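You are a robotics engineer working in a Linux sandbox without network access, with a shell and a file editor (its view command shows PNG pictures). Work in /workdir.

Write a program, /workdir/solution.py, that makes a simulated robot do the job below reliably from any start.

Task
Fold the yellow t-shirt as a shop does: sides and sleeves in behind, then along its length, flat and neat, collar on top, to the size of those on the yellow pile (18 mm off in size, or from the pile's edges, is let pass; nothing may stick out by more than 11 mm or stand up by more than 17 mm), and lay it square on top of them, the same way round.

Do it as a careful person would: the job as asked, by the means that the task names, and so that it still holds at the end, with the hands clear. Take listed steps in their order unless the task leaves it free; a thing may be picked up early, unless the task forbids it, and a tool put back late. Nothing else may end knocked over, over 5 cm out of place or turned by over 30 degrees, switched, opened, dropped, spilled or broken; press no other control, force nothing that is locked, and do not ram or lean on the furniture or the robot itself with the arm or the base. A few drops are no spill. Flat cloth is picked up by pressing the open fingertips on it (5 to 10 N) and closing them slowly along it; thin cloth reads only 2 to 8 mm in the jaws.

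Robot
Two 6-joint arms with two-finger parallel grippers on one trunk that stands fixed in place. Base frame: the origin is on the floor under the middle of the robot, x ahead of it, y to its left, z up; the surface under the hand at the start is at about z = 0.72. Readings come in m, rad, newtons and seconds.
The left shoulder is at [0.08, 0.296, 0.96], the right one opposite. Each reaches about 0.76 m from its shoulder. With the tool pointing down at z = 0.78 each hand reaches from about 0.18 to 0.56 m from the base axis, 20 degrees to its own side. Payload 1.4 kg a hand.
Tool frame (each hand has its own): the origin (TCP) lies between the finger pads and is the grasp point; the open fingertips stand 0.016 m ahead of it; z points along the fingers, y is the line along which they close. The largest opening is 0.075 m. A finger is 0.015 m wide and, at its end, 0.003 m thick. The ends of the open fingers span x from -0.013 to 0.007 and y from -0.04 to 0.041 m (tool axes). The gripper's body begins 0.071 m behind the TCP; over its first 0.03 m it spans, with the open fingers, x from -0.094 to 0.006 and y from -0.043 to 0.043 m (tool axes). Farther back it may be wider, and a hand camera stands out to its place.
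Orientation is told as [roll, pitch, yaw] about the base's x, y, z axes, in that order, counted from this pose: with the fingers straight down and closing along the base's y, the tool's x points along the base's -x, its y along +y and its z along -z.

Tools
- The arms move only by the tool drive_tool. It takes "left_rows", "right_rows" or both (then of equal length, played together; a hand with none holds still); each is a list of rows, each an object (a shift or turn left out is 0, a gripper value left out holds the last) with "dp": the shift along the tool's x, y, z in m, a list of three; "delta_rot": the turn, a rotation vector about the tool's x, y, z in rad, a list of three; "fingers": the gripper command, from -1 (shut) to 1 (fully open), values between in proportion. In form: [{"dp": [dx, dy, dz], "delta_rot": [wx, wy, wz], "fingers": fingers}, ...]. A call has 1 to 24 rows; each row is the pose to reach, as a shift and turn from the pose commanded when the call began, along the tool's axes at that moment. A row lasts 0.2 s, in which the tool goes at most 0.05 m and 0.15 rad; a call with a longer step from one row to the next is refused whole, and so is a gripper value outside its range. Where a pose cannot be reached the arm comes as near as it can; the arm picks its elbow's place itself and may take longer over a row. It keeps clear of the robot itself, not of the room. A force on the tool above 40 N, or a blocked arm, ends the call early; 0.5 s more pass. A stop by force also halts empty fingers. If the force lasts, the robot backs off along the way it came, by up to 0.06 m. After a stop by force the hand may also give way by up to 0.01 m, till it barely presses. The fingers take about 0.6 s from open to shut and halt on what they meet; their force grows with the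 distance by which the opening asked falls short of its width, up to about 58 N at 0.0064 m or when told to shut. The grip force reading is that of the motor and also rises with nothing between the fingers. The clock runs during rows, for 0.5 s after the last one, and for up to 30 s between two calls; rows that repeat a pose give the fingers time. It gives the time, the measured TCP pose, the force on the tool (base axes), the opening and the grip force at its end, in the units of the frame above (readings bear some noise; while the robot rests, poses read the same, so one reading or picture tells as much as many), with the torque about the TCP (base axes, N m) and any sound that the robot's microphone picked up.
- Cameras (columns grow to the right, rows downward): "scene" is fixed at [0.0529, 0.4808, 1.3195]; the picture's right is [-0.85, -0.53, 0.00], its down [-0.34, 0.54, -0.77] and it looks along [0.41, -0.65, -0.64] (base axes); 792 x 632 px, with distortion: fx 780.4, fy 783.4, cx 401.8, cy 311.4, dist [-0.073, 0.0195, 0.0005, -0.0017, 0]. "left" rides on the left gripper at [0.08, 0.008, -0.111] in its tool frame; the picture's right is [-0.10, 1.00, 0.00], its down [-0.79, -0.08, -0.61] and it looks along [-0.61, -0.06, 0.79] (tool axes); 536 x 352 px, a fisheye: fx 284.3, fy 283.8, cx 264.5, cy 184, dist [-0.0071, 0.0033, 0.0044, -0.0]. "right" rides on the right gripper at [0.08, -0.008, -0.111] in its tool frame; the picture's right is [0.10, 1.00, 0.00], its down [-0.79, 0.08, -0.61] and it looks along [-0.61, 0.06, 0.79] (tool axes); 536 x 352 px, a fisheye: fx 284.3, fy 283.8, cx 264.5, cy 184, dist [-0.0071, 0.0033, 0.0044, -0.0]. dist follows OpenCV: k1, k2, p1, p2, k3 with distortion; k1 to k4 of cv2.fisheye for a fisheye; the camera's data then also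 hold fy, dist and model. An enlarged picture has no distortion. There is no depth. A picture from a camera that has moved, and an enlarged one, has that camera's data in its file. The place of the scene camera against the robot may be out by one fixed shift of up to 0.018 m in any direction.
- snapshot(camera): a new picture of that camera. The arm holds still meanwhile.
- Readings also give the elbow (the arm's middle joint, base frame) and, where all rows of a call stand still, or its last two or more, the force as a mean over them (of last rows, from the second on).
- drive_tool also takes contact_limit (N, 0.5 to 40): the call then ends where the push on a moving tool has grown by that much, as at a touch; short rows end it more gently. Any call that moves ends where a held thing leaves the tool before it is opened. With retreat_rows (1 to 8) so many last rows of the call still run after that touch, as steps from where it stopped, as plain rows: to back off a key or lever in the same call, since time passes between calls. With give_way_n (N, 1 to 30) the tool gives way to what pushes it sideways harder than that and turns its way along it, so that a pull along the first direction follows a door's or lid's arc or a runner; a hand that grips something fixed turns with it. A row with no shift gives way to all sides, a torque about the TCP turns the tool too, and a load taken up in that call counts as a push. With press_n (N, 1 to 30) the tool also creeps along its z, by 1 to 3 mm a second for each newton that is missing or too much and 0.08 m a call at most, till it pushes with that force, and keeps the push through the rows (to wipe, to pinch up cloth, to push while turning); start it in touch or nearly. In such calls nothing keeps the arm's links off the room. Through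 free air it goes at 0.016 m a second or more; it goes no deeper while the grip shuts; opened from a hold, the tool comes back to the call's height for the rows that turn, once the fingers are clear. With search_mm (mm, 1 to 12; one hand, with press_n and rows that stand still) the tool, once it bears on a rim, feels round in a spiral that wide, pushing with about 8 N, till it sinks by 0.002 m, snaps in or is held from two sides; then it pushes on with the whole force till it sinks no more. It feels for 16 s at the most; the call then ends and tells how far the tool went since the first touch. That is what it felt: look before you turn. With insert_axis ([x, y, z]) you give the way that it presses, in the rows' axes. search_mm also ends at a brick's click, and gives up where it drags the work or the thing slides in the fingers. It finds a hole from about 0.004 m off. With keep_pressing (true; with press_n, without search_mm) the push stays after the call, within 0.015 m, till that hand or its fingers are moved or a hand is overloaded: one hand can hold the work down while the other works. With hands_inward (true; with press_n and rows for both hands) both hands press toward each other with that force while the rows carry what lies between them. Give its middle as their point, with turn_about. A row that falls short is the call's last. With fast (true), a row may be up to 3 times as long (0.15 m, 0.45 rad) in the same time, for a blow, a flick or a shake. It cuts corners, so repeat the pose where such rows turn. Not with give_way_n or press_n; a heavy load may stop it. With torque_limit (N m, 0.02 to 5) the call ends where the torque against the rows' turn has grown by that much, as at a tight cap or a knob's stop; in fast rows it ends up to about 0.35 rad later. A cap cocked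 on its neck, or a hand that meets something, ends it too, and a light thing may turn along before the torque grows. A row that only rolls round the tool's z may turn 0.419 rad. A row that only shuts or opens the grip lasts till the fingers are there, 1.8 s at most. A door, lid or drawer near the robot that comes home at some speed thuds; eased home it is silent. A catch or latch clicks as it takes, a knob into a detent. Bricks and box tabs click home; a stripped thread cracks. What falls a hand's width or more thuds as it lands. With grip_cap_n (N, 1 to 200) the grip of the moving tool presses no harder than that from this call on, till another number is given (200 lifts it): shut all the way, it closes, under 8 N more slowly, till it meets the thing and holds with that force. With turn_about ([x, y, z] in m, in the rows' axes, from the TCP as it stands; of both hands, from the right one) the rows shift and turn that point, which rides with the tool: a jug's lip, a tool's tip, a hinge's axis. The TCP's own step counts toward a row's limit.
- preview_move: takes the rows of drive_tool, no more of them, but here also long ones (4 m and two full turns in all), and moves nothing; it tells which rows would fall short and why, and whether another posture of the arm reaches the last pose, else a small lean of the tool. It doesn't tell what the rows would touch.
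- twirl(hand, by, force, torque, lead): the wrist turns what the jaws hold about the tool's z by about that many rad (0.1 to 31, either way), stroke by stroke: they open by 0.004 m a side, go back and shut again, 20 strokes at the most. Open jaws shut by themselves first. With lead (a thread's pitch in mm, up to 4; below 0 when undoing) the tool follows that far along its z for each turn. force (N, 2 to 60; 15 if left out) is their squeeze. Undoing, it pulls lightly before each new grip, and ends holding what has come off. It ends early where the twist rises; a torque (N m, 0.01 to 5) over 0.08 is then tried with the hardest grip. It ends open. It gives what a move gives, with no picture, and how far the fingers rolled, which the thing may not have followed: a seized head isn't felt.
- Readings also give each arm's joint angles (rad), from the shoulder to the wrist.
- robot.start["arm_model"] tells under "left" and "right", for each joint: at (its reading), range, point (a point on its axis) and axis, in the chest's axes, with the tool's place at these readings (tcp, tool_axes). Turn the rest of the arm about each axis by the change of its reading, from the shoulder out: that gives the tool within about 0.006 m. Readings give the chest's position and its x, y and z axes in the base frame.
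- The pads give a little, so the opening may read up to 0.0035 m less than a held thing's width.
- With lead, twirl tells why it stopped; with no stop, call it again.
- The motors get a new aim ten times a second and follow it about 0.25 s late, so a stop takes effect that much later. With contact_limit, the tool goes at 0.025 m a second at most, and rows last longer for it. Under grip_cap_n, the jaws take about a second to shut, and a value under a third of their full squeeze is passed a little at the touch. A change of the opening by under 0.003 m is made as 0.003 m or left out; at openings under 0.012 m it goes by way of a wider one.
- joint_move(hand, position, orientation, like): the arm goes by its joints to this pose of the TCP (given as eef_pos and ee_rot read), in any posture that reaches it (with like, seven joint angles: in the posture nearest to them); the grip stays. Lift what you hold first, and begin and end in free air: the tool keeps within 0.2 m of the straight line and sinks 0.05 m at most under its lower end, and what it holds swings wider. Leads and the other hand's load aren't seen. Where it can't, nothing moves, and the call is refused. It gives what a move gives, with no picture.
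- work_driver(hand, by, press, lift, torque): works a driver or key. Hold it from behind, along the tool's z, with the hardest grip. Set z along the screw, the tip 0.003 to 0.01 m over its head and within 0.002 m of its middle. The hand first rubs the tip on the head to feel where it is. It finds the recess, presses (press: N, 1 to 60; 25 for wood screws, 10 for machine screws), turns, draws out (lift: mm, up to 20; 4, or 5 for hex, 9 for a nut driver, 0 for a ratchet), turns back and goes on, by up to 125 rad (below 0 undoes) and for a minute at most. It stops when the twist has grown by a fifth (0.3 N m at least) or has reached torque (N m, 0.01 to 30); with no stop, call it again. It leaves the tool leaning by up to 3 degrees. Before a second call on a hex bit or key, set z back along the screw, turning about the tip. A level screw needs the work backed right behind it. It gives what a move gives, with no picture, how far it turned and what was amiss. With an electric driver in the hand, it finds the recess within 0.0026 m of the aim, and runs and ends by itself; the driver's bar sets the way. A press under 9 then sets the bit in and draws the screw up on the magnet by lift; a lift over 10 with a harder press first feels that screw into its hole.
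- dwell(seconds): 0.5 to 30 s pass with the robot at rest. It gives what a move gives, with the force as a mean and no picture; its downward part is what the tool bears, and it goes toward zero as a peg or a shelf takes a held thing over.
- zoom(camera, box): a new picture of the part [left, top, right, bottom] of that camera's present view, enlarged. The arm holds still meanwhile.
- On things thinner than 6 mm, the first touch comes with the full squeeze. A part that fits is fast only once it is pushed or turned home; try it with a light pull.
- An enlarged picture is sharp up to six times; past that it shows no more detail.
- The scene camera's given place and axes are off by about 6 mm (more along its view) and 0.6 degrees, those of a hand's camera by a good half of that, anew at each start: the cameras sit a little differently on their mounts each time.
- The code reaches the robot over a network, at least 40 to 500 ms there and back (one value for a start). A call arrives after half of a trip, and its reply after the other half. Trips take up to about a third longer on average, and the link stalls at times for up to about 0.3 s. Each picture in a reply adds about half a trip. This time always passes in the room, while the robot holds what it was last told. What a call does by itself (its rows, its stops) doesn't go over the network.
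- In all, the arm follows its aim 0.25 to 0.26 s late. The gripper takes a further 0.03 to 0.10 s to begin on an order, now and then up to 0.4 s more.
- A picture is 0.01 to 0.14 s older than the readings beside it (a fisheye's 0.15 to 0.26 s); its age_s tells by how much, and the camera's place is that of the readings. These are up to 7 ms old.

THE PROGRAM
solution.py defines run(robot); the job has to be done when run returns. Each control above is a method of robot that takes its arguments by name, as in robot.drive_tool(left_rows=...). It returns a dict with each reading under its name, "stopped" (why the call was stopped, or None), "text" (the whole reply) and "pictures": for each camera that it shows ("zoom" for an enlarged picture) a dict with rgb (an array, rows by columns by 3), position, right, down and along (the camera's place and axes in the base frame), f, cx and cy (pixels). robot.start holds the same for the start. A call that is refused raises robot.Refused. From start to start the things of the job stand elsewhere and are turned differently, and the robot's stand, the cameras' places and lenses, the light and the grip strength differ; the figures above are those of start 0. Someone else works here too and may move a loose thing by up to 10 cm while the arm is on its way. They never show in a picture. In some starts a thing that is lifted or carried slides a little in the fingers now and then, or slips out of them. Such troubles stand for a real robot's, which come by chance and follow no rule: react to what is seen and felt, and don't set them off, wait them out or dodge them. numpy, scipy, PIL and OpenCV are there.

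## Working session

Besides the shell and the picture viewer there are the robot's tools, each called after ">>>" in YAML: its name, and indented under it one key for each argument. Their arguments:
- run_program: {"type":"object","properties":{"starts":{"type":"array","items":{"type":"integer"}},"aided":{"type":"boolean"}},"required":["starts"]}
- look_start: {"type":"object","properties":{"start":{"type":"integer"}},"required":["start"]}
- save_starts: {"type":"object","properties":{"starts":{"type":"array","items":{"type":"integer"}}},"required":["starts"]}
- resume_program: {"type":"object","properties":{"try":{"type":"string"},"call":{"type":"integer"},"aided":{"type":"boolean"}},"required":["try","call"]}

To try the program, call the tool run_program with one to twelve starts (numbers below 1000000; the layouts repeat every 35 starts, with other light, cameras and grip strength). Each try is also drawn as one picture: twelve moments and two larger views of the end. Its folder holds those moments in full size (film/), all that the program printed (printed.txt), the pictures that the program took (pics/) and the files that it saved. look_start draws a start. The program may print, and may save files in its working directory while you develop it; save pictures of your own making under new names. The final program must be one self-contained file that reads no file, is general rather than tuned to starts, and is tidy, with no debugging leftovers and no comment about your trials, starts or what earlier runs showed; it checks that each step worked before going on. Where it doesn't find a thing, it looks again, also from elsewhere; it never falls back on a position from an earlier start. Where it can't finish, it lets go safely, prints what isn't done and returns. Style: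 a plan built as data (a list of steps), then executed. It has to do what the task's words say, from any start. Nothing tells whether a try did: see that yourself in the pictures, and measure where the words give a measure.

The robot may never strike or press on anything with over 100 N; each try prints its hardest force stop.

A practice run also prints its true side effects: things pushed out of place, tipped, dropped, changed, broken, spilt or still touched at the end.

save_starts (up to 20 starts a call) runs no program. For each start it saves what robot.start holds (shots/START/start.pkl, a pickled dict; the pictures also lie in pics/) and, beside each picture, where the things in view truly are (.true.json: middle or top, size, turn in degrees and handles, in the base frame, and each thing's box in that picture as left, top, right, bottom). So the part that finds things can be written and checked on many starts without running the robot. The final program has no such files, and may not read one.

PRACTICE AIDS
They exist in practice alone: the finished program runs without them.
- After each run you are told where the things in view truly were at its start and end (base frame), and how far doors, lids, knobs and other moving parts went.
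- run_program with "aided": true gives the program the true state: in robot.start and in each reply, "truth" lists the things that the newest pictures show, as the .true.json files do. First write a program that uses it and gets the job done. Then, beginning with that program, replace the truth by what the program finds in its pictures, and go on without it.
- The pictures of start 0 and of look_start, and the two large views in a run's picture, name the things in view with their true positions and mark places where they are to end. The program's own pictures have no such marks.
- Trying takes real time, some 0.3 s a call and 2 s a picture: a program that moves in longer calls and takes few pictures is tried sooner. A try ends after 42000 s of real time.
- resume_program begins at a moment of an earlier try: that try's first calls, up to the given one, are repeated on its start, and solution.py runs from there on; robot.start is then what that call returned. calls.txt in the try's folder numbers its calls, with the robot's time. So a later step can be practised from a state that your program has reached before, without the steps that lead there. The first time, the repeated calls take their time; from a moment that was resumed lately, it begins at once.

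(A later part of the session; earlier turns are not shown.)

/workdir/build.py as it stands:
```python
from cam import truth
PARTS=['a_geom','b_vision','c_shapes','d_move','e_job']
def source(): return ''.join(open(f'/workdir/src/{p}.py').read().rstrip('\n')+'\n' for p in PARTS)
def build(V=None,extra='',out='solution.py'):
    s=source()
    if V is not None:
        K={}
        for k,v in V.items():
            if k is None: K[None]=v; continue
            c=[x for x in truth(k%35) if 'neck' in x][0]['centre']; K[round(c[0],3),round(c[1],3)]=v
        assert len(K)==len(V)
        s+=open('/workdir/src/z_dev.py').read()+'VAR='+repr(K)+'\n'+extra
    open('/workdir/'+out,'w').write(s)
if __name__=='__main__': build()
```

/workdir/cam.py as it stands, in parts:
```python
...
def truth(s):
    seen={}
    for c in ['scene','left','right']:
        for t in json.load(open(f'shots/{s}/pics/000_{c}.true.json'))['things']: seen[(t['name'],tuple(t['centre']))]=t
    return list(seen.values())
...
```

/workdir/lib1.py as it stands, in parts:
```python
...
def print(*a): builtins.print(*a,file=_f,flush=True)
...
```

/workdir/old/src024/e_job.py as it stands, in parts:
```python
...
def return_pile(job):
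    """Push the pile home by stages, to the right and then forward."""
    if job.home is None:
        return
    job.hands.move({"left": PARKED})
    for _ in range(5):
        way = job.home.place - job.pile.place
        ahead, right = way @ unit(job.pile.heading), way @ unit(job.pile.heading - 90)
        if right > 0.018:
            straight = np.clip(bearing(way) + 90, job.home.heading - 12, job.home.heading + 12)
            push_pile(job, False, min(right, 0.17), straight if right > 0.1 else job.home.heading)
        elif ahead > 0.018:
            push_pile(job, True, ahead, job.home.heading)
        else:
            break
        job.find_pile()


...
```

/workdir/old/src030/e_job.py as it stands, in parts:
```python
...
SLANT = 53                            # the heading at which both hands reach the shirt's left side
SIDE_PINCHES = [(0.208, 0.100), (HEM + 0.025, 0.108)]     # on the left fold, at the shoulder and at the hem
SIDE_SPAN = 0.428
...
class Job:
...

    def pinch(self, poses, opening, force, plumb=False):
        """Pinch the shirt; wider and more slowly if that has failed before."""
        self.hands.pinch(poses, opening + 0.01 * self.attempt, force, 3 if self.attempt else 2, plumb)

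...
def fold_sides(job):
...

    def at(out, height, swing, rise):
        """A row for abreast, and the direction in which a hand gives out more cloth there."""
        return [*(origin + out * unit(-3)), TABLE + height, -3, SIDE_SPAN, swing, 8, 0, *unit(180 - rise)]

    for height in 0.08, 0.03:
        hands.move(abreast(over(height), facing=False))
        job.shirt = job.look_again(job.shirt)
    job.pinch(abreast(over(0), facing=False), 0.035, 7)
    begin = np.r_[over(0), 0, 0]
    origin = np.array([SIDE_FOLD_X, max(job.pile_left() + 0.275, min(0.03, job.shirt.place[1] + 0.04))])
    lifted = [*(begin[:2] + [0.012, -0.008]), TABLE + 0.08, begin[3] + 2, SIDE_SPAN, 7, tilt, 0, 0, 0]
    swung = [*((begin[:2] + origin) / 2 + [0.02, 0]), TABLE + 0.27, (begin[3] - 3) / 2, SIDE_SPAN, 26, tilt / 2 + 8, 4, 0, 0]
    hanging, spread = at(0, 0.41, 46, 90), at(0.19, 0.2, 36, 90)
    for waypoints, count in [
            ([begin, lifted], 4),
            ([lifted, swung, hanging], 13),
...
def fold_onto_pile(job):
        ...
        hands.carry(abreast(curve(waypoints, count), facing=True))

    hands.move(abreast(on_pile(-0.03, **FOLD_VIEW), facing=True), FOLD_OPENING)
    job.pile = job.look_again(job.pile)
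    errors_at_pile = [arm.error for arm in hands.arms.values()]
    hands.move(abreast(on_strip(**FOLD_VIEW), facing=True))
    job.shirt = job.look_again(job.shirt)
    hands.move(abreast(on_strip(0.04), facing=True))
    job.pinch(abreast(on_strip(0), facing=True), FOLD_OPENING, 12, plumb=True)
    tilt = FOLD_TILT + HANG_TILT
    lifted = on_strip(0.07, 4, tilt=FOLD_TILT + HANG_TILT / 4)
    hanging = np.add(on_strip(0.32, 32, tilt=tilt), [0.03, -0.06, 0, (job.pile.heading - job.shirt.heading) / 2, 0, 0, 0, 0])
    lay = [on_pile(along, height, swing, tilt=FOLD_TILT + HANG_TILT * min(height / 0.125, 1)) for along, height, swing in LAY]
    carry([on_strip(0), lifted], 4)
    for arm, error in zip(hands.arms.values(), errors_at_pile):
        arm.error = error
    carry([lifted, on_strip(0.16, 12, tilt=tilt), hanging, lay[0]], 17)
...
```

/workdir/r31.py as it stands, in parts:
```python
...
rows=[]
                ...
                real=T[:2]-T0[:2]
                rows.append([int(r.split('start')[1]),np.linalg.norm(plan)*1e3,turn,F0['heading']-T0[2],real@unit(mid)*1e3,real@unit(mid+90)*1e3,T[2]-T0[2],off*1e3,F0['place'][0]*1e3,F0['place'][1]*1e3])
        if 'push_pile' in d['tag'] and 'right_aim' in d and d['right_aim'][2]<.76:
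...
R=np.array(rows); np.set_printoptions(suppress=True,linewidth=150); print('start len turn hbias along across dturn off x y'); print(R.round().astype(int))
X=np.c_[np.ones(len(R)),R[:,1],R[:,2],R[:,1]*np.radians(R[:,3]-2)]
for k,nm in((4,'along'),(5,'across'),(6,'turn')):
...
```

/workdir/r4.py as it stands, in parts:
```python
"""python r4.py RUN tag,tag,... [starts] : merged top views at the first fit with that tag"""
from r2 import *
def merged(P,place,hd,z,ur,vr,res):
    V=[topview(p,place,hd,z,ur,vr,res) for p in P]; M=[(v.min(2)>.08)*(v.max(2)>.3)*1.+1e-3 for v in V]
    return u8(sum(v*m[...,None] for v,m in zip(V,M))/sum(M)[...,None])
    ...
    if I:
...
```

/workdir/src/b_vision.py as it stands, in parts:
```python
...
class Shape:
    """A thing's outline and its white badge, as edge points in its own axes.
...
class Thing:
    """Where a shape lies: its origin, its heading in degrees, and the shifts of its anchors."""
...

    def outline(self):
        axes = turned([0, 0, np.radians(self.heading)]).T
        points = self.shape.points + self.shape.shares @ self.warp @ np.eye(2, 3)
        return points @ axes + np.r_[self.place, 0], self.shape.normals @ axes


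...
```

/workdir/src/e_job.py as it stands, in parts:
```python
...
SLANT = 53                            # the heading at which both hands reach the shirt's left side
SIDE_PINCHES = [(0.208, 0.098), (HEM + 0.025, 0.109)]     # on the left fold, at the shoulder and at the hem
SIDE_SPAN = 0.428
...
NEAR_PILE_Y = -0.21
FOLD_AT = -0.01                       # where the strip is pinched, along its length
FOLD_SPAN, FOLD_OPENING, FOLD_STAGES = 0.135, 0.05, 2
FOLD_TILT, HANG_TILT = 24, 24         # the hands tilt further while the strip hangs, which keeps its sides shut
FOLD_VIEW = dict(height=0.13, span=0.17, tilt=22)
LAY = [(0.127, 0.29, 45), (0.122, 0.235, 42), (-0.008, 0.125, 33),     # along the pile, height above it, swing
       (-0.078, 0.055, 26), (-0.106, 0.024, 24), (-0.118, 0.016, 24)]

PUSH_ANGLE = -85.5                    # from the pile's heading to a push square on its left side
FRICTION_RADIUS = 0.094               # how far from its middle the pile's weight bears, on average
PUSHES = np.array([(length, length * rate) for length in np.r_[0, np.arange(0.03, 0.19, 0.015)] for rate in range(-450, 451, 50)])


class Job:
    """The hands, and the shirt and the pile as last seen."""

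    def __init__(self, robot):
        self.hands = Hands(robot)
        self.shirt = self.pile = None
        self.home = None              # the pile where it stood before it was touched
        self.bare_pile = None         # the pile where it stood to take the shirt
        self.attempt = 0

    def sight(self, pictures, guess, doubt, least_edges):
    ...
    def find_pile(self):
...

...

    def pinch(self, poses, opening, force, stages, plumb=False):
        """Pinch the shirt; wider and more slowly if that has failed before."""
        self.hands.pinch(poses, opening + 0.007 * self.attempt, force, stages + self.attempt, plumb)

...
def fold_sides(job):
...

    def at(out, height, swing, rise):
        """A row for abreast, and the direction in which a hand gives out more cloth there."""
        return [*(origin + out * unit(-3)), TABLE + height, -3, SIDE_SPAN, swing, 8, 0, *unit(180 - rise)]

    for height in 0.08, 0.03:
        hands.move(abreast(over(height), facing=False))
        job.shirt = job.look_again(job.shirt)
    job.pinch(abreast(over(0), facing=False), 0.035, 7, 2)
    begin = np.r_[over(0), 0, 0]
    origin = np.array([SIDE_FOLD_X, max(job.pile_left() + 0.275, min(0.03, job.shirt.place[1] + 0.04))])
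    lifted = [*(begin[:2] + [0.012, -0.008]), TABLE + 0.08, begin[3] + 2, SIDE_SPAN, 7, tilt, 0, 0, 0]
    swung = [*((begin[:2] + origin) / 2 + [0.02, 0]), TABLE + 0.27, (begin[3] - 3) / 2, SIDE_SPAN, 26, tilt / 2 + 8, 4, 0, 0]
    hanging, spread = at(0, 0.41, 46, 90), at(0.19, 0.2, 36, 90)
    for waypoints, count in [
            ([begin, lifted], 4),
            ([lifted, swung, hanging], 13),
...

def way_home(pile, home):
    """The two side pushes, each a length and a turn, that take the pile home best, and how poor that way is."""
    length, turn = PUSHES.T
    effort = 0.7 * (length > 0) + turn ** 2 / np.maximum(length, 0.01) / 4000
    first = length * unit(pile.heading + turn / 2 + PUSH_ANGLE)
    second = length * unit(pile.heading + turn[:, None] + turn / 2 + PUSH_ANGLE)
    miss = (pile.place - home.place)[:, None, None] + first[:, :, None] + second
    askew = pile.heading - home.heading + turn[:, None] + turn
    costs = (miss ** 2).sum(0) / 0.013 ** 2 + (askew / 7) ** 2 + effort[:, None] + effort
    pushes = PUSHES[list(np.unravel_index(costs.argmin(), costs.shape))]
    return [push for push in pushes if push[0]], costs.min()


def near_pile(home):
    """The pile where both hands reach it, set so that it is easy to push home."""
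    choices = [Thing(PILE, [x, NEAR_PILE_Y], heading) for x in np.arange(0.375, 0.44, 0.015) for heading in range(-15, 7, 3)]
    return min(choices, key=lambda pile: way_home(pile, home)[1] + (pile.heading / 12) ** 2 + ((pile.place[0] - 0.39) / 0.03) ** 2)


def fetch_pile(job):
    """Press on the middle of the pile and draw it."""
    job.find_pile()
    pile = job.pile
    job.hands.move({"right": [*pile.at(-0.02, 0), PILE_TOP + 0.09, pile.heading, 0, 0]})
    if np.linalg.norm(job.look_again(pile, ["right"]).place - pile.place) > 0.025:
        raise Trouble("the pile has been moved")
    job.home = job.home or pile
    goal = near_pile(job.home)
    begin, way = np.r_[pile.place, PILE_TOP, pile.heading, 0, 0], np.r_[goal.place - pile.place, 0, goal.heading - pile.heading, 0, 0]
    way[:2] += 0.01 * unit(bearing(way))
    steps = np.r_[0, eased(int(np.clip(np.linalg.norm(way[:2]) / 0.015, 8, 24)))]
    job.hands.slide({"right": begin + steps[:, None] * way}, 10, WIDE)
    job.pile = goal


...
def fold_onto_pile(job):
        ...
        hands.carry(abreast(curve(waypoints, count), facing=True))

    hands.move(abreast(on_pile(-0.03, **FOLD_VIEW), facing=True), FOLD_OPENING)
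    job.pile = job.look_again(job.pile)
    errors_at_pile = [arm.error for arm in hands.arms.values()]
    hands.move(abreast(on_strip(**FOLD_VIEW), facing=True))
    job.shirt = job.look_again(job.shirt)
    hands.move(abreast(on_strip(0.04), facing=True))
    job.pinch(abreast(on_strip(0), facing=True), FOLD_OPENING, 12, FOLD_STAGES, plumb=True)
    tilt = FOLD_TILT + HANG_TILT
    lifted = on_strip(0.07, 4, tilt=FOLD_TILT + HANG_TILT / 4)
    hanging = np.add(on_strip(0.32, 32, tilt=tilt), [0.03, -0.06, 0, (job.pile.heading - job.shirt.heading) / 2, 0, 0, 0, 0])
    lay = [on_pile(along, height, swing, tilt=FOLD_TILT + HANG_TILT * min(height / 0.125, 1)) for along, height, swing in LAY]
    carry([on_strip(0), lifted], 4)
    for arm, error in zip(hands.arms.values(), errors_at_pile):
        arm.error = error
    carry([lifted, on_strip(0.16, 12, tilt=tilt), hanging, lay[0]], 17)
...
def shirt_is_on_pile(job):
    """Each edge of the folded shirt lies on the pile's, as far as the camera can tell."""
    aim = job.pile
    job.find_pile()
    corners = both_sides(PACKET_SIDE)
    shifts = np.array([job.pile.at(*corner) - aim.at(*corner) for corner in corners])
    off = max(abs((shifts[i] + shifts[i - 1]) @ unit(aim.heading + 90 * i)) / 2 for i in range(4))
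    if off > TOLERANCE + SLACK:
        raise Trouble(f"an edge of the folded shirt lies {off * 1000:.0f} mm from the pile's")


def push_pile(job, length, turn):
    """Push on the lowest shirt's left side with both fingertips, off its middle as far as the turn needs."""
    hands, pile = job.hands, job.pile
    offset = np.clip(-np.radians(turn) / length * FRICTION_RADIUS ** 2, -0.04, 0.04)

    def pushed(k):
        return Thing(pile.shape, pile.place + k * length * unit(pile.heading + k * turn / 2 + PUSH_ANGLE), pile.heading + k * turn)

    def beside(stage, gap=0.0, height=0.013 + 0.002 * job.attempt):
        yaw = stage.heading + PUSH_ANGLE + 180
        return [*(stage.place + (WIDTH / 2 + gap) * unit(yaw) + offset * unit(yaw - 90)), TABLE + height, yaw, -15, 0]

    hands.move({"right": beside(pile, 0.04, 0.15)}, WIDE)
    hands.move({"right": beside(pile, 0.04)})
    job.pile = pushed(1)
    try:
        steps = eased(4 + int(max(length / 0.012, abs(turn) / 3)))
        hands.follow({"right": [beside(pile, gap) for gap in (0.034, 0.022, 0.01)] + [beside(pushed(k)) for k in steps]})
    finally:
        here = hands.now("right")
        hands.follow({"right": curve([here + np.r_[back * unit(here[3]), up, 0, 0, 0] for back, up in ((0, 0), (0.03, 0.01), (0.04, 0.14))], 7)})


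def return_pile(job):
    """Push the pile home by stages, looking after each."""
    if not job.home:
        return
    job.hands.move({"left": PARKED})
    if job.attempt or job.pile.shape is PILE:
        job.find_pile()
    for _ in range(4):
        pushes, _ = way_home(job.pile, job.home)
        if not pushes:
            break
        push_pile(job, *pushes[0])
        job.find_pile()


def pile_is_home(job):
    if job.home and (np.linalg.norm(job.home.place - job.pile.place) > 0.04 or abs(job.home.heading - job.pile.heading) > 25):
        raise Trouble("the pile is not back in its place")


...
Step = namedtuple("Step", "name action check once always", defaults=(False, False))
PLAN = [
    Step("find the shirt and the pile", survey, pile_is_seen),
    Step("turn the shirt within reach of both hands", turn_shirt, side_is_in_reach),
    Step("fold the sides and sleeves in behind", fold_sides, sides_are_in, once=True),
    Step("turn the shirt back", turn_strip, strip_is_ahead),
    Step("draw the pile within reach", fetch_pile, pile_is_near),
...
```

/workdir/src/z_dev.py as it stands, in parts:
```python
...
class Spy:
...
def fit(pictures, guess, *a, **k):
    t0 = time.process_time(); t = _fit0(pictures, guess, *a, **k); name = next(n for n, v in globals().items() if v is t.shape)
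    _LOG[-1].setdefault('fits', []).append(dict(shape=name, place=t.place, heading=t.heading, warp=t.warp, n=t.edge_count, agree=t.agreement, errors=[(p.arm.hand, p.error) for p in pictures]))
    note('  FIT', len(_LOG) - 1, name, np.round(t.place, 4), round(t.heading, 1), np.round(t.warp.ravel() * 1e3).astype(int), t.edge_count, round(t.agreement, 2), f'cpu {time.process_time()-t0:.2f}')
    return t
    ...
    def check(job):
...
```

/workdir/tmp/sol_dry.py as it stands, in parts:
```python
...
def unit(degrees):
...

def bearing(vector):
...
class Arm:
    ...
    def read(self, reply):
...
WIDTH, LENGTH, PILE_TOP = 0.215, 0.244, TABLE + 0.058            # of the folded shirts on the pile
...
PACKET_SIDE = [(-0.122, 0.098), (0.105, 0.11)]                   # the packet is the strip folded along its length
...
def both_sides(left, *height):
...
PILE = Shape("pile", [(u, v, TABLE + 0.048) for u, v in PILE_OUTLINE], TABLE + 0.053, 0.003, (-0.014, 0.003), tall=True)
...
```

```bash
cd /workdir; python - <<'EOF'
s=open('src/e_job.py').read()
def rep(a,b):
    global s
    assert s.count(a)==1,a
    s=s.replace(a,b)
rep("SIDE_PINCHES = [(0.208, 0.098),","SIDE_PINCHES = [(0.208, 0.100),")
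rep("FOLD_SPAN, FOLD_OPENING, FOLD_STAGES = 0.135, 0.05, 2","FOLD_SPAN, FOLD_OPENING = 0.135, 0.06")
rep("""LAY = [(0.127, 0.29, 45), (0.122, 0.235, 42), (-0.008, 0.125, 33),     # along the pile, height above it, swing
       (-0.078, 0.055, 26), (-0.106, 0.024, 24), (-0.118, 0.016, 24)]""","""LAY = [(0.128, 0.285, 45), (0.123, 0.23, 42), (-0.003, 0.123, 33),     # along the pile, height above it, swing
       (-0.071, 0.055, 26), (-0.099, 0.024, 24), (-0.111, 0.016, 24)]""")
rep("""PUSHES = np.array([(length, length * rate) for length in np.r_[0, np.arange(0.03, 0.19, 0.015)] for rate in range(-450, 451, 50)])
""","""VEER = 22                             # how far a push may go off square before the fingertips slide
TURN_RATE = 200                       # how far a push may turn the pile, in degrees a metre
LONGEST_PUSH = 0.14
""")
rep("def pinch(self, poses, opening, force, stages, plumb=False):","def pinch(self, poses, opening, force, plumb=False):")
rep("force, stages + self.attempt, plumb)","force, 2 + self.attempt, plumb)")
rep("0.035, 7, 2)","0.035, 7)")
rep("FOLD_OPENING, 12, FOLD_STAGES, plumb=True)","FOLD_OPENING, 12, plumb=True)")
a=s.index("def way_home("); b=s.index("def fetch_pile(")
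s=s[:a]+'''def near_pile(home):
    """The pile where both hands reach it, turned toward its way home."""
    place = np.array([np.clip((home.place[0] + 0.385) / 2, 0.372, 0.425), NEAR_PILE_Y])
    return Thing(PILE, place, np.clip((bearing(home.place - place) - PUSH_ANGLE + home.heading / 2) / 3, -12, 6))


'''+s[b:]
rep('''    aim = job.pile
    job.find_pile()
    corners = both_sides(PACKET_SIDE)
    shifts = np.array([job.pile.at(*corner) - aim.at(*corner) for corner in corners])
''','''    aim = job.pile
    job.find_pile()
    shifts = np.array([job.pile.at(*corner) - aim.at(*corner) for corner in both_sides(PACKET_SIDE)])
    job.pile = job.pile.riding_on(job.bare_pile)
''')
a=s.index("def push_pile("); b=s.index("    def beside(")
s=s[:a]+'''def next_push(pile, home):
    """The length, turn and veer of the next push on the pile's way home."""
    way = home.place - pile.place
    distance = np.linalg.norm(way)
    share = 1 / (1 + distance // LONGEST_PUSH)
    turn = share * np.clip(home.heading - pile.heading, -TURN_RATE * distance, TURN_RATE * distance)
    square = pile.heading + turn / 2 + PUSH_ANGLE
    veer = np.clip(bearing(way) - square, -VEER, VEER)
    return share * way @ unit(square + veer), turn, veer


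def push_pile(job, length, turn, veer):
    """Push on the lowest shirt's left side with both fingertips, off its middle as far as turn and veer need."""
    hands, pile = job.hands, job.pile
    offset = np.clip(-np.radians(turn) / length * FRICTION_RADIUS ** 2 - np.radians(veer) * WIDTH / 2, -0.04, 0.04)

    def pushed(k):
        return Thing(pile.shape, pile.place + k * length * unit(pile.heading + k * turn / 2 + PUSH_ANGLE + veer), pile.heading + k * turn)

'''+s[b:]
rep("4 + int(max(length / 0.012, abs(turn) / 3))","4 + int(length / 0.012)")
rep('''    for _ in range(4):
        pushes, _ = way_home(job.pile, job.home)
        if not pushes:
            break
        push_pile(job, *pushes[0])
''','''    for _ in range(5):
        length, turn, veer = next_push(job.pile, job.home)
        if length < 0.02:
            break
        push_pile(job, length, turn, veer)
''')
open('src/e_job.py','w').write(s)
s=open('src/b_vision.py').read()
rep('''    def outline(self):
''','''    def riding_on(self, base):
        """The thing beneath this one, to be known from now on by this one's outline."""
        shape, axes = self.shape, np.array([unit(base.heading), unit(base.heading + 90)])
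        corners = [(*axes @ (self.at(u, v) - base.place), z) for u, v, z in shape.corners]
        badge = axes @ (self.at(*shape.badge) - base.place)
        return Thing(Shape(shape.name, corners, shape.top, shape.rough, badge, tall=True), base.place, base.heading)

    def outline(self):
''')
open('src/b_vision.py','w').write(s)
s=open('src/z_dev.py').read()
rep("name = next(n for n, v in globals().items() if v is t.shape)","name = next((n for n, v in globals().items() if v is t.shape), 'ON_PILE')")
open('src/z_dev.py','w').write(s)
EOF
cat > mk19.py <<'EOF'
"""oblique pushes on the bare pile"""
from build import *
V={6:dict(TEST=[(.08,0,-22),(.08,0,22)]),21:dict(TEST=[(.08,0,-30),(.08,0,30)]),26:dict(TEST=[(.1,0,-22),(.1,0,15)]),24:dict(TEST=[(.1,15,-22),(.08,-10,22)]),
   34:dict(TEST=[(.1,0,22),(.1,10,-22)]),8:dict(TEST=[(.1,-15,-15),(.08,15,15)]),31:dict(TEST=[(.1,0,-22),(.1,0,-22)]),33:dict(TEST=[(.1,-10,22),(.1,0,-35)]),
   32:dict(TEST=[(.08,0,-22),(.08,0,35)]),18:dict(TEST=[(.07,10,-22),(.06,0,10)])}
build(V,'''
def EXTRA():
    def pushes(job):
        for p in TEST:
            push_pile(job, *p); job.find_pile()
    PLAN[1:] = [Step('push', pushes, lambda job: None)]
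''')
print(list(V))
EOF
python -c "import d3; d3.check({s:{} for s in (3,5,16,34,26)})"; python mk19.py
```

```text
3 3 clock 179 cpu 3.9 []
     ORI left turn_shirt/turn/slide/move/follow/<genexpr>/_aims 26 [  0.61   0.08   0.8  -48.14   0.     0.  ]
     ORI left turn_shirt/turn/slide/press/move/follow/<genexpr>/_aims 25 [  0.61   0.08   0.79 -48.14   0.     0.  ]
     ORI left turn_shirt/turn/slide/follow/<genexpr>/_aims 23 [  0.61   0.09   0.73 -47.05   0.     0.  ]
     ORI right return_pile/find_pile/find/move/follow/<genexpr>/_aims 12 [ 0.43 -0.55  0.99  2.    0.    0.  ]
5 5 clock 155 cpu 3.4 []
16 16 clock 136 cpu 2.4 []
34 34 clock 137 cpu 2.4 []
26 26 clock 154 cpu 2.5 []
     ORI right turn_shirt/turn/slide/move/follow/<genexpr>/_aims 10 [ 0.5  -0.03  0.8  13.    0.    0.  ]
     ORI right side_is_in_reach/find_shirt/find/move/follow/<genexpr>/_aims 10 [ 0.5  -0.03  0.8  13.16  0.    0.  ]
[6, 21, 26, 24, 34, 8, 31, 33, 32, 18]
```

>>> run_program:
  starts: [6,21,26,24,34,8,31,33,32,18]
  aided: true

```text
start 6: the program ran to its end; ended at 46 s after 22 calls; force stops 0; side effects: ht pile was pushed out of place; picture: runs/035_start6/film.png
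truly, at the start (base frame, m): yellow t-shirt middle [0.437, 0.103, 0.722], its own corners (two of the hem, then the upper outer ends) [[0.177, 0.284, 0.722], [0.178, -0.081, 0.723], [0.565, -0.171, 0.723], [0.563, 0.378, 0.723]], the middle of its top edge [0.661, 0.104, 0.722], 100% lying open; folded yellow t-shirt middle [0.469, -0.378, 0.772], turned -85.0 degrees; folded yellow t-shirt middle [0.482, -0.373, 0.751], turned -84.0 degrees; folded yellow t-shirt middle [0.475, -0.371, 0.73], turned -86.0 degrees
truly, at the end (base frame, m): yellow t-shirt middle [0.437, 0.103, 0.722], its own corners (two of the hem, then the upper outer ends) [[0.177, 0.284, 0.722], [0.178, -0.081, 0.723], [0.565, -0.171, 0.723], [0.563, 0.378, 0.723]], the middle of its top edge [0.661, 0.104, 0.722], 100% lying open; folded yellow t-shirt middle [0.497, -0.523, 0.773], turned -82.0 degrees; folded yellow t-shirt middle [0.51, -0.516, 0.742], turned -81.0 degrees; folded yellow t-shirt middle [0.504, -0.51, 0.698], turned -83.0 degrees; red tape gun middle [0.364, 0.514, 0.749], turned 10.0 degrees

start 21: the program ran to its end; ended at 44 s after 22 calls; force stops 0; side effects: ht pile was pushed out of place; picture: runs/035_start21/film.png
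truly, at the start (base frame, m): yellow t-shirt middle [0.468, 0.095, 0.722], its own corners (two of the hem, then the upper outer ends) [[0.22, 0.293, 0.722], [0.198, -0.071, 0.723], [0.578, -0.186, 0.723], [0.611, 0.362, 0.723]], the middle of its top edge [0.692, 0.082, 0.722], 100% lying open; folded yellow t-shirt middle [0.433, -0.379, 0.772], turned -87.0 degrees; folded yellow t-shirt middle [0.446, -0.376, 0.751], turned -86.0 degrees; folded yellow t-shirt middle [0.439, -0.373, 0.73], turned -88.0 degrees; red tape gun middle [0.364, 0.514, 0.749], turned 10.0 degrees
truly, at the end (base frame, m): yellow t-shirt middle [0.468, 0.095, 0.722], its own corners (two of the hem, then the upper outer ends) [[0.22, 0.293, 0.722], [0.198, -0.071, 0.723], [0.578, -0.186, 0.723], [0.611, 0.362, 0.723]], the middle of its top edge [0.692, 0.082, 0.722], 100% lying open; folded yellow t-shirt middle [0.47, -0.5, 0.772], turned -85.0 degrees; folded yellow t-shirt middle [0.483, -0.495, 0.751], turned -84.0 degrees; folded yellow t-shirt middle [0.478, -0.493, 0.73], turned -86.0 degrees; red tape gun middle [0.364, 0.514, 0.749], turned 10.0 degrees

start 26: the program ran to its end; ended at 123 s after 50 calls; force stops 0; side effects: ht pile tipped; ht pile tipped; ht pile on the floor; ht pile on the floor; ht pile on the floor; ht pile was pushed out of place; picture: runs/035_start26/film.png
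truly, at the start (base frame, m): yellow t-shirt middle [0.481, 0.152, 0.722], its own corners (two of the hem, then the upper outer ends) [[0.219, 0.331, 0.722], [0.224, -0.034, 0.723], [0.612, -0.12, 0.723], [0.604, 0.428, 0.723]], the middle of its top edge [0.705, 0.155, 0.722], 100% lying open; folded yellow t-shirt middle [0.483, -0.343, 0.772], turned -86.0 degrees; folded yellow t-shirt middle [0.496, -0.34, 0.751], turned -85.0 degrees; folded yellow t-shirt middle [0.489, -0.337, 0.73], turned -88.0 degrees; red tape gun middle [0.414, 0.564, 0.749], turned 10.0 degrees
truly, at the end (base frame, m): yellow t-shirt middle [0.481, 0.152, 0.722], its own corners (two of the hem, then the upper outer ends) [[0.219, 0.331, 0.722], [0.224, -0.034, 0.723], [0.612, -0.12, 0.723], [0.604, 0.428, 0.723]], the middle of its top edge [0.705, 0.155, 0.722], 100% lying open
Not done: push (the pile is not to be seen).

start 24: the program ran to its end; ended at 45 s after 22 calls; force stops 0; side effects: ht pile was pushed out of place; picture: runs/035_start24/film.png
truly, at the start (base frame, m): yellow t-shirt middle [0.443, 0.09, 0.722], its own corners (two of the hem, then the upper outer ends) [[0.175, 0.259, 0.722], [0.193, -0.105, 0.723], [0.583, -0.177, 0.723], [0.556, 0.371, 0.723]], the middle of its top edge [0.667, 0.102, 0.722], 100% lying open; folded yellow t-shirt middle [0.357, -0.349, 0.772], turned -104.0 degrees; red tape gun middle [0.364, 0.514, 0.749], turned 10.0 degrees; folded yellow t-shirt middle [0.365, -0.36, 0.751], turned -103.0 degrees; folded yellow t-shirt middle [0.361, -0.351, 0.73], turned -105.0 degrees
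truly, at the end (base frame, m): yellow t-shirt middle [0.443, 0.09, 0.722], its own corners (two of the hem, then the upper outer ends) [[0.175, 0.259, 0.722], [0.193, -0.105, 0.723], [0.583, -0.177, 0.723], [0.556, 0.371, 0.723]], the middle of its top edge [0.667, 0.102, 0.722], 100% lying open; folded yellow t-shirt middle [0.357, -0.504, 0.772], turned -96.0 degrees; folded yellow t-shirt middle [0.366, -0.51, 0.751], turned -95.0 degrees; folded yellow t-shirt middle [0.361, -0.507, 0.73], turned -98.0 degrees; red tape gun middle [0.364, 0.514, 0.749], turned 10.0 degrees

start 34: the program ran to its end; ended at 46 s after 22 calls; force stops 0; side effects: ht pile was pushed out of place; picture: runs/035_start34/film.png
truly, at the start (base frame, m): yellow t-shirt middle [0.439, 0.097, 0.722], its own corners (two of the hem, then the upper outer ends) [[0.173, 0.27, 0.722], [0.187, -0.095, 0.723], [0.576, -0.172, 0.723], [0.555, 0.376, 0.723]], the middle of its top edge [0.663, 0.106, 0.722], 100% lying open; folded yellow t-shirt middle [0.316, -0.333, 0.772], turned -96.0 degrees; red tape gun middle [0.364, 0.514, 0.749], turned 10.0 degrees; folded yellow t-shirt middle [0.324, -0.34, 0.751], turned -95.0 degrees; folded yellow t-shirt middle [0.319, -0.336, 0.73], turned -98.0 degrees
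truly, at the end (base frame, m): yellow t-shirt middle [0.439, 0.097, 0.722], its own corners (two of the hem, then the upper outer ends) [[0.173, 0.27, 0.722], [0.187, -0.095, 0.723], [0.576, -0.172, 0.723], [0.555, 0.376, 0.723]], the middle of its top edge [0.663, 0.106, 0.722], 100% lying open; folded yellow t-shirt middle [0.325, -0.504, 0.772], turned -84.0 degrees; folded yellow t-shirt middle [0.338, -0.499, 0.751], turned -83.0 degrees; folded yellow t-shirt middle [0.333, -0.498, 0.73], turned -85.0 degrees; red tape gun middle [0.364, 0.514, 0.749], turned 10.0 degrees

start 8: the program ran to its end; ended at 44 s after 22 calls; force stops 0; side effects: ht pile was pushed out of place; picture: runs/035_start8/film.png
truly, at the start (base frame, m): yellow t-shirt middle [0.539, 0.093, 0.722], its own corners (two of the hem, then the upper outer ends) [[0.281, 0.278, 0.722], [0.277, -0.087, 0.723], [0.663, -0.183, 0.723], [0.669, 0.366, 0.723]], the middle of its top edge [0.763, 0.09, 0.722], 100% lying open; folded yellow t-shirt middle [0.352, -0.369, 0.772], turned -87.0 degrees; folded yellow t-shirt middle [0.365, -0.366, 0.751], turned -86.0 degrees; folded yellow t-shirt middle [0.358, -0.363, 0.73], turned -88.0 degrees; red tape gun middle [0.414, 0.514, 0.749], turned 10.0 degrees
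truly, at the end (base frame, m): yellow t-shirt middle [0.539, 0.093, 0.722], its own corners (two of the hem, then the upper outer ends) [[0.281, 0.278, 0.722], [0.277, -0.087, 0.723], [0.663, -0.183, 0.723], [0.669, 0.366, 0.723]], the middle of its top edge [0.763, 0.09, 0.722], 100% lying open; folded yellow t-shirt middle [0.367, -0.546, 0.772], turned -84.0 degrees; folded yellow t-shirt middle [0.38, -0.539, 0.739], turned -83.0 degrees; folded yellow t-shirt middle [0.372, -0.53, 0.695], turned -85.0 degrees; red tape gun middle [0.414, 0.514, 0.749], turned 10.0 degrees

start 31: the program ran to its end; ended at 56 s after 29 calls; force stops 0; side effects: ht pile was pushed out of place; picture: runs/035_start31/film.png
truly, at the start (base frame, m): yellow t-shirt middle [0.522, 0.096, 0.722], its own corners (two of the hem, then the upper outer ends) [[0.244, 0.25, 0.722], [0.283, -0.113, 0.723], [0.677, -0.163, 0.723], [0.619, 0.382, 0.723]], the middle of its top edge [0.745, 0.12, 0.722], 100% lying open; folded yellow t-shirt middle [0.37, -0.311, 0.772], turned -95.0 degrees; folded yellow t-shirt middle [0.379, -0.316, 0.751], turned -94.0 degrees; folded yellow t-shirt middle [0.373, -0.312, 0.73], turned -96.0 degrees; red tape gun middle [0.414, 0.514, 0.749], turned 10.0 degrees
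truly, at the end (base frame, m): yellow t-shirt middle [0.522, 0.096, 0.722], its own corners (two of the hem, then the upper outer ends) [[0.244, 0.25, 0.722], [0.283, -0.113, 0.723], [0.677, -0.163, 0.723], [0.619, 0.382, 0.723]], the middle of its top edge [0.745, 0.12, 0.722], 100% lying open; folded yellow t-shirt middle [0.358, -0.503, 0.772], turned -94.0 degrees; folded yellow t-shirt middle [0.368, -0.507, 0.751], turned -93.0 degrees; folded yellow t-shirt middle [0.363, -0.504, 0.73], turned -95.0 degrees; red tape gun middle [0.414, 0.514, 0.749], turned 10.0 degrees

start 33: the program ran to its end; ended at 49 s after 22 calls; force stops 0; side effects: ht pile was pushed out of place; picture: runs/035_start33/film.png
truly, at the start (base frame, m): yellow t-shirt middle [0.492, 0.098, 0.722], its own corners (two of the hem, then the upper outer ends) [[0.25, 0.303, 0.722], [0.217, -0.06, 0.723], [0.594, -0.186, 0.723], [0.643, 0.36, 0.723]], the middle of its top edge [0.715, 0.078, 0.722], 100% lying open; folded yellow t-shirt middle [0.353, -0.329, 0.772], turned -87.0 degrees; folded yellow t-shirt middle [0.366, -0.326, 0.751], turned -85.0 degrees; folded yellow t-shirt middle [0.359, -0.323, 0.73], turned -88.0 degrees; red tape gun middle [0.414, 0.514, 0.749], turned 10.0 degrees
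truly, at the end (base frame, m): yellow t-shirt middle [0.492, 0.098, 0.722], its own corners (two of the hem, then the upper outer ends) [[0.25, 0.303, 0.722], [0.217, -0.06, 0.723], [0.594, -0.186, 0.723], [0.643, 0.36, 0.723]], the middle of its top edge [0.715, 0.078, 0.722], 100% lying open; folded yellow t-shirt middle [0.36, -0.493, 0.772], turned -94.0 degrees; folded yellow t-shirt middle [0.369, -0.498, 0.751], turned -93.0 degrees; folded yellow t-shirt middle [0.364, -0.494, 0.73], turned -96.0 degrees; red tape gun middle [0.414, 0.514, 0.749], turned 10.0 degrees

start 32: the program ran to its end; ended at 43 s after 22 calls; force stops 0; side effects: ht pile was pushed out of place; picture: runs/035_start32/film.png
truly, at the start (base frame, m): yellow t-shirt middle [0.45, 0.039, 0.722], its own corners (two of the hem, then the upper outer ends) [[0.172, 0.192, 0.722], [0.212, -0.171, 0.723], [0.606, -0.22, 0.723], [0.546, 0.325, 0.723]], the middle of its top edge [0.673, 0.063, 0.722], 100% lying open; folded yellow t-shirt middle [0.321, -0.368, 0.772], turned -97.0 degrees; folded yellow t-shirt middle [0.33, -0.375, 0.751], turned -96.0 degrees; folded yellow t-shirt middle [0.325, -0.371, 0.73], turned -98.0 degrees; red tape gun middle [0.364, 0.464, 0.749], turned 10.0 degrees
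truly, at the end (base frame, m): yellow t-shirt middle [0.45, 0.039, 0.722], its own corners (two of the hem, then the upper outer ends) [[0.172, 0.192, 0.722], [0.212, -0.171, 0.723], [0.606, -0.22, 0.723], [0.546, 0.325, 0.723]], the middle of its top edge [0.673, 0.063, 0.722], 100% lying open; folded yellow t-shirt middle [0.341, -0.504, 0.772], turned -95.0 degrees; folded yellow t-shirt middle [0.35, -0.51, 0.751], turned -94.0 degrees; folded yellow t-shirt middle [0.345, -0.508, 0.73], turned -97.0 degrees; red tape gun middle [0.364, 0.464, 0.749], turned 10.0 degrees

start 18: the program ran to its end; ended at 44 s after 22 calls; force stops 0; side effects: ht pile was pushed out of place; picture: runs/035_start18/film.png
truly, at the start (base frame, m): yellow t-shirt middle [0.468, 0.053, 0.722], its own corners (two of the hem, then the upper outer ends) [[0.215, 0.244, 0.722], [0.202, -0.121, 0.723], [0.586, -0.226, 0.723], [0.604, 0.322, 0.723]], the middle of its top edge [0.692, 0.045, 0.722], 100% lying open; folded yellow t-shirt middle [0.326, -0.405, 0.772], turned -94.0 degrees; folded yellow t-shirt middle [0.335, -0.409, 0.751], turned -93.0 degrees; folded yellow t-shirt middle [0.329, -0.406, 0.73], turned -96.0 degrees; red tape gun middle [0.364, 0.464, 0.749], turned 10.0 degrees
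truly, at the end (base frame, m): yellow t-shirt middle [0.468, 0.053, 0.722], its own corners (two of the hem, then the upper outer ends) [[0.215, 0.244, 0.722], [0.202, -0.121, 0.723], [0.586, -0.226, 0.723], [0.604, 0.322, 0.723]], the middle of its top edge [0.692, 0.045, 0.722], 100% lying open; folded yellow t-shirt middle [0.339, -0.52, 0.772], turned -80.0 degrees; folded yellow t-shirt middle [0.352, -0.514, 0.751], turned -79.0 degrees; folded yellow t-shirt middle [0.346, -0.511, 0.73], turned -81.0 degrees; red tape gun middle [0.364, 0.464, 0.749], turned 10.0 degrees
```

```bash
cd /workdir; python - <<'EOF'
s=open('r31.py').read()
s=s.replace("rows.append([int(r.split('start')[1]),np.linalg.norm(plan)*1e3,turn,F0['heading']-T0[2],real@unit(mid)*1e3,real@unit(mid+90)*1e3,","veer=bearing(plan)-mid; mid=bearing(plan)\n                rows.append([int(r.split('start')[1]),np.linalg.norm(plan)*1e3,turn,veer,real@unit(mid)*1e3,real@unit(mid+90)*1e3,").replace('hbias','veer').replace("R[:,1]*np.radians(R[:,3]-2)","R[:,1]*np.radians(R[:,3])")
open('r34.py','w').write(s)
EOF
python r34.py 035; grep -n "FIT\|TROUBLE\|>>\|push_pile" -A0 runs/035_start26/log.txt | head -40; ls runs/035_start26/film
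```

```text
start len turn veer along across dturn off x y
[[   6   80    0  -22   68   26    2   40  465 -379]
 [   6   80    0   22   70  -21    1  -40  474 -453]
 [   8  100  -15  -15  106   19  -13   40  347 -368]
 [   8   80   15   15   69    2   16  -40  343 -468]
 [  18   70   10  -22   50   20   13   19  297 -410]
 [  18   60    0   10   56   -6    2  -19  298 -475]
 [  21   80    0  -30   55   31    1   40  437 -376]
 [  21   80    0   30   64  -12    1  -40  447 -440]
 [  24  100   15  -22   74   29   16   18  339 -347]
 [  24   80  -10   22   69  -28   -9  -22  332 -435]
 [  26  100    0  -22   87   18    2   40  455 -350]
 [  26  100    0   15    0    0    0  -28  449 -439]
 [  26   38    0  260    0    0    0  -55  601 -612]
 [  26   81    0  -28    0    0    0  -62  573 -632]
 [  31  100    0  -22   88   35    0   40  358 -312]
 [  31  100    0  -22   91   34    1   40  354 -409]
 [  32   80    0  -22   68   24    1   40  312 -370]
 [  32   80    0   35   67  -16    0  -40  306 -440]
 [  33  100  -10   22   83  -35   -9  -26  354 -325]
 [  33  100    0  -35   67   43    1   40  363 -411]
 [  34  100    0   22   91   -5    1  -40  309 -332]
 [  34  100   10  -22   76   13   12   26  333 -420]]
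along [-7.5  0.8 -0.6 -0.1] res 23.3
across [27.1 -0.2  0.6 -0.3] res 15.2
turn [ 2.5 -0.   1.  -0. ] res 0.7
8:  FIT 6 FLAT [0.4474 0.15  ] 0.7 [] 326 1.0 cpu 0.06
--
11:  FIT 8 PILE [ 0.4552 -0.3501] 3.5 [] 58 1.0 cpu 0.01
--
13:10 pushes/push_pile/move/follow 21 t=18.5 real=62 
--
15:11 pushes/push_pile/move/follow 7 t=21.0 real=72 
--
17:12 pushes/push_pile/follow 15 t=24.9 real=100 
--
19:13 pushes/push_pile/follow 7 t=27.3 real=111 
--
23:  FIT 15 PILE [ 0.4494 -0.4393] 5.1 [] 50 1.0 cpu 0.01
24:16 pushes/push_pile/move/follow 22 t=38.8 real=144 
--
26:17 pushes/push_pile/move/follow 7 t=41.2 real=151 
--
28:18 pushes/push_pile/follow 15 t=45.1 real=173 
--
30:19 pushes/push_pile/follow 7 t=47.5 real=188 
--
35:  FIT 21 PILE [ 0.607  -0.6122] 5.1 [] 0 0.0 cpu 0.01
--
39:  FIT 23 PILE [ 0.517  -0.6122] -0.9 [] 0 0.0 cpu 0.01
--
43:  FIT 25 PILE [ 0.601  -0.6122] 5.1 [] 0 0.0 cpu 0.01
44:TROUBLE the pile is not to be seen
--
50:  ORI right pushes/push_pile/move/follow/<genexpr>/_aims 46 [  0.48  -0.45   0.95  60.94 -12.53   0.  ]
51:27 pushes/push_pile/move/follow 24 t=67.8 real=252 
--
53:28 pushes/push_pile/move/follow 6 t=69.9 real=258 
--
55:29 pushes/push_pile/move/follow 7 t=72.3 real=263 
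--
57:30 pushes/push_pile/follow 15 t=76.2 real=271 
--
59:31 pushes/push_pile/follow 7 t=78.6 real=277 
--
64:  FIT 33 PILE [ 0.5675 -0.6259] 17.1 [] 0 0.0 cpu 0.01
00_0s.png
01_13s.png
02_18s.png
03_33s.png
04_45s.png
05_53s.png
06_68s.png
07_76s.png
08_90s.png
09_107s.png
10_114s.png
11_123s.png
```

View /workdir/runs/035_start26/film.png

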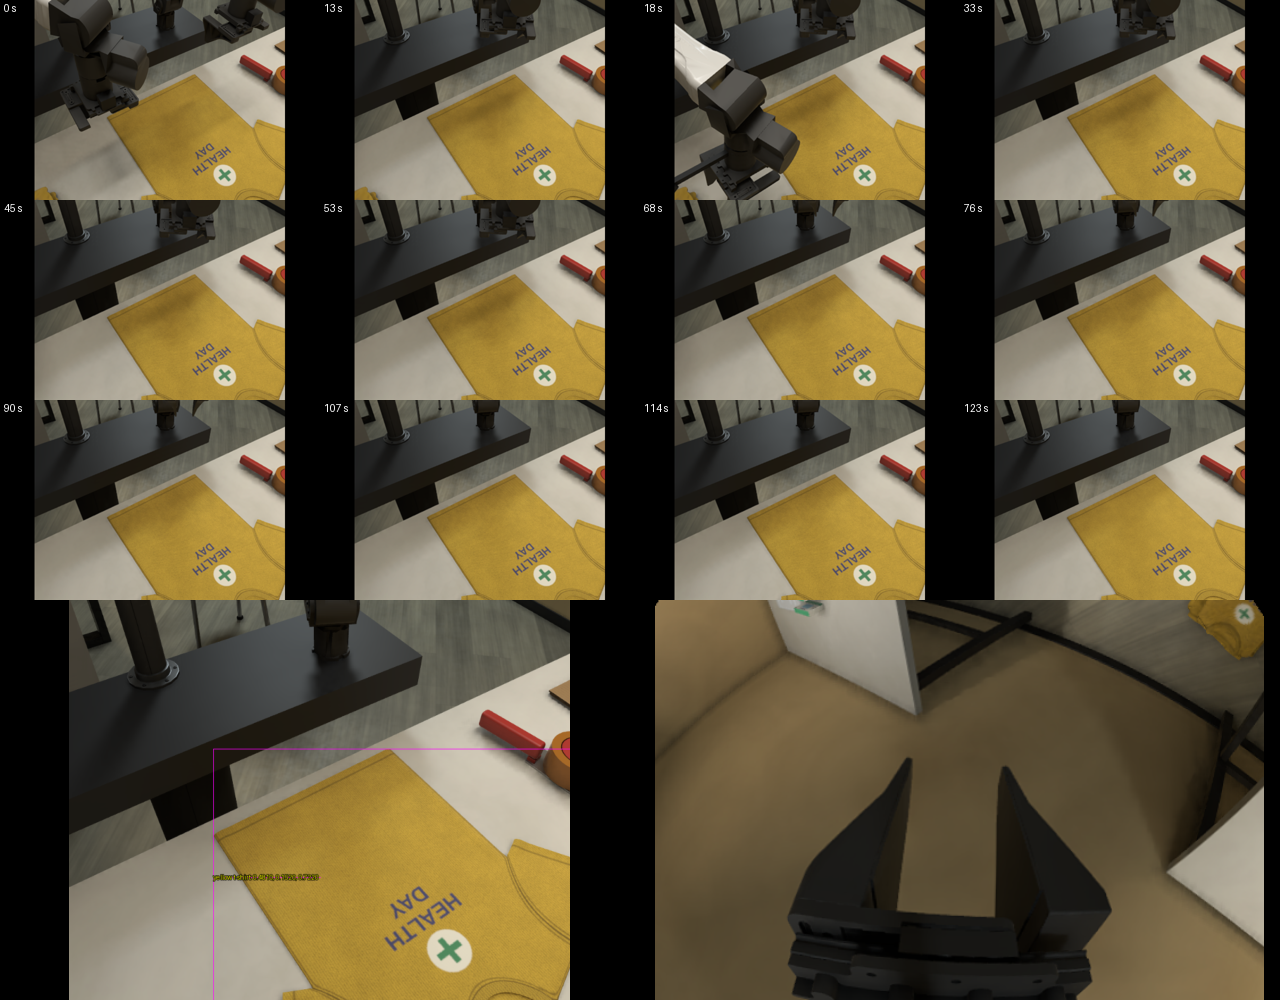

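```bash
cd /workdir; cp src/e_job.py tmp/e_veer.py; python - <<'EOF'
s=open('src/e_job.py').read(); o=open('old/src034/e_job.py').read()
def rep(a,b):
    global s
    assert s.count(a)==1,a
    s=s.replace(a,b)
a=s.index("VEER = 22"); b=s.index("\n\nclass Job")
s=s[:a]+"PUSHES = np.array([(length, length * rate) for length in np.r_[0, np.arange(0.03, 0.19, 0.015)] for rate in range(-450, 451, 50)])\n"+s[b:]
s=s[:s.index("def near_pile(")]+o[o.index("def way_home("):o.index("def fetch_pile(")]+s[s.index("def fetch_pile("):]
s=s[:s.index("def next_push(")]+o[o.index("def push_pile("):o.index("def pile_is_home(")]+s[s.index("def pile_is_home("):]
open('src/e_job.py','w').write(s)
EOF
diff old/src034/e_job.py src/e_job.py
cat > r32.py <<'EOF'
"""monte carlo of the way home"""
import numpy as np
from build import source
from cam import truth
rng=np.random.default_rng(0)
homes=[]
for k in range(35):
    p=sorted([t for t in truth(k) if t['name'].startswith('folded')],key=lambda t:t['centre'][2])
    if p: homes.append((*p[0]['centre'][:2],p[0]['yaw']+90))
def trial(ms,as_,x0,h0):
    src=source().replace('0.013 ** 2 + (askew / 7)',f'{ms} ** 2 + (askew / {as_})').replace('np.arange(0.375, 0.44',f'np.arange({x0}, 0.44').replace('range(-15, 7, 3)',f'range({h0}, 7, 3)')
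    G={}; exec(src,G)
    T,PILE,unit=G['Thing'],G['PILE'],G['unit']; out=[]
    for x,y,h in homes:
      for bx in(-.025,-.01,0):
        home=T(PILE,[x+bx,y],h+2); near=G['near_pile'](home)
        for rep in range(6):
            p=T(PILE,near.place+rng.normal([-.004,0],.006,2),near.heading+rng.normal(0,2)); n=0; worst=0
            for _ in range(4):
                seen=T(PILE,p.place+rng.normal(0,.003,2),p.heading+rng.normal(0,.7))
                P,_=G['way_home'](seen,home)
                if not P: break
                l,t=P[0]; d=seen.heading+t/2-85.5; n+=1
                p=T(PILE,p.place+(l+rng.normal(0,.007))*unit(d)+(rng.normal(.001,.004)+.0003*max(-p.heading-5,0))*unit(d+90),p.heading+t+rng.normal(1.5,2)); worst=max(worst,abs(p.heading))
            out.append([np.linalg.norm(p.place-home.place)*1e3,abs(p.heading-home.heading),n,worst,near.place[0],near.heading])
    o=np.array(out); print(ms,as_,x0,h0,'dist',np.percentile(o[:,0],[50,90,99,100]).round(),'ang',np.percentile(o[:,1],[50,90,99,100]).round(),'n',o[:,2].mean().round(2),'worst',o[:,3].max().round(),'share low x',(o[:,4]<.37).mean().round(2),'share h',(o[:,5]<-16).mean().round(2))
for a in((.013,7,.375,-15),(.011,9,.375,-15),(.013,7,.36,-15),(.011,9,.36,-15),(.011,9,.36,-18),(.011,9,.375,-21)): trial(*a)
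EOF
python r32.py
```

```text
14c14
< SIDE_PINCHES = [(0.208, 0.098), (HEM + 0.025, 0.109)]     # on the left fold, at the shoulder and at the hem
---
> SIDE_PINCHES = [(0.208, 0.100), (HEM + 0.025, 0.109)]     # on the left fold, at the shoulder and at the hem
23c23
< FOLD_SPAN, FOLD_OPENING, FOLD_STAGES = 0.135, 0.05, 2
---
> FOLD_SPAN, FOLD_OPENING = 0.135, 0.06
26,27c26,27
< LAY = [(0.127, 0.29, 45), (0.122, 0.235, 42), (-0.008, 0.125, 33),     # along the pile, height above it, swing
<        (-0.078, 0.055, 26), (-0.106, 0.024, 24), (-0.118, 0.016, 24)]
---
> LAY = [(0.128, 0.285, 45), (0.123, 0.23, 42), (-0.003, 0.123, 33),     # along the pile, height above it, swing
>        (-0.071, 0.055, 26), (-0.099, 0.024, 24), (-0.111, 0.016, 24)]
81c81
<     def pinch(self, poses, opening, force, stages, plumb=False):
---
>     def pinch(self, poses, opening, force, plumb=False):
83c83
<         self.hands.pinch(poses, opening + 0.007 * self.attempt, force, stages + self.attempt, plumb)
---
>         self.hands.pinch(poses, opening + 0.007 * self.attempt, force, 2 + self.attempt, plumb)
178c178
<     job.pinch(abreast(over(0), facing=False), 0.035, 7, 2)
---
>     job.pinch(abreast(over(0), facing=False), 0.035, 7)
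281c281
<     job.pinch(abreast(on_strip(0), facing=True), FOLD_OPENING, 12, FOLD_STAGES, plumb=True)
---
>     job.pinch(abreast(on_strip(0), facing=True), FOLD_OPENING, 12, plumb=True)
301,302c301,302
<     corners = both_sides(PACKET_SIDE)
<     shifts = np.array([job.pile.at(*corner) - aim.at(*corner) for corner in corners])
---
>     shifts = np.array([job.pile.at(*corner) - aim.at(*corner) for corner in both_sides(PACKET_SIDE)])
>     job.pile = job.pile.riding_on(job.bare_pile)
0.013 7 0.375 -15 dist [16. 29. 45. 54.] ang [ 4.  8. 12. 16.] n 1.97 worst 47.0 share low x 0.0 share h 0.0
0.011 9 0.375 -15 dist [13. 26. 39. 52.] ang [ 5. 11. 17. 19.] n 1.94 worst 44.0 share low x 0.0 share h 0.0
0.013 7 0.36 -15 dist [13. 24. 35. 45.] ang [ 3.  7.  9. 14.] n 1.83 worst 39.0 share low x 0.53 share h 0.0
0.011 9 0.36 -15 dist [12. 23. 32. 35.] ang [ 4.  9. 14. 20.] n 1.86 worst 42.0 share low x 0.52 share h 0.0
0.011 9 0.36 -18 dist [12. 22. 32. 44.] ang [ 4.  9. 13. 23.] n 1.86 worst 37.0 share low x 0.52 share h 0.01
0.011 9 0.375 -21 dist [14. 25. 37. 48.] ang [ 5. 10. 15. 21.] n 1.97 worst 44.0 share low x 0.0 share h 0.06
```

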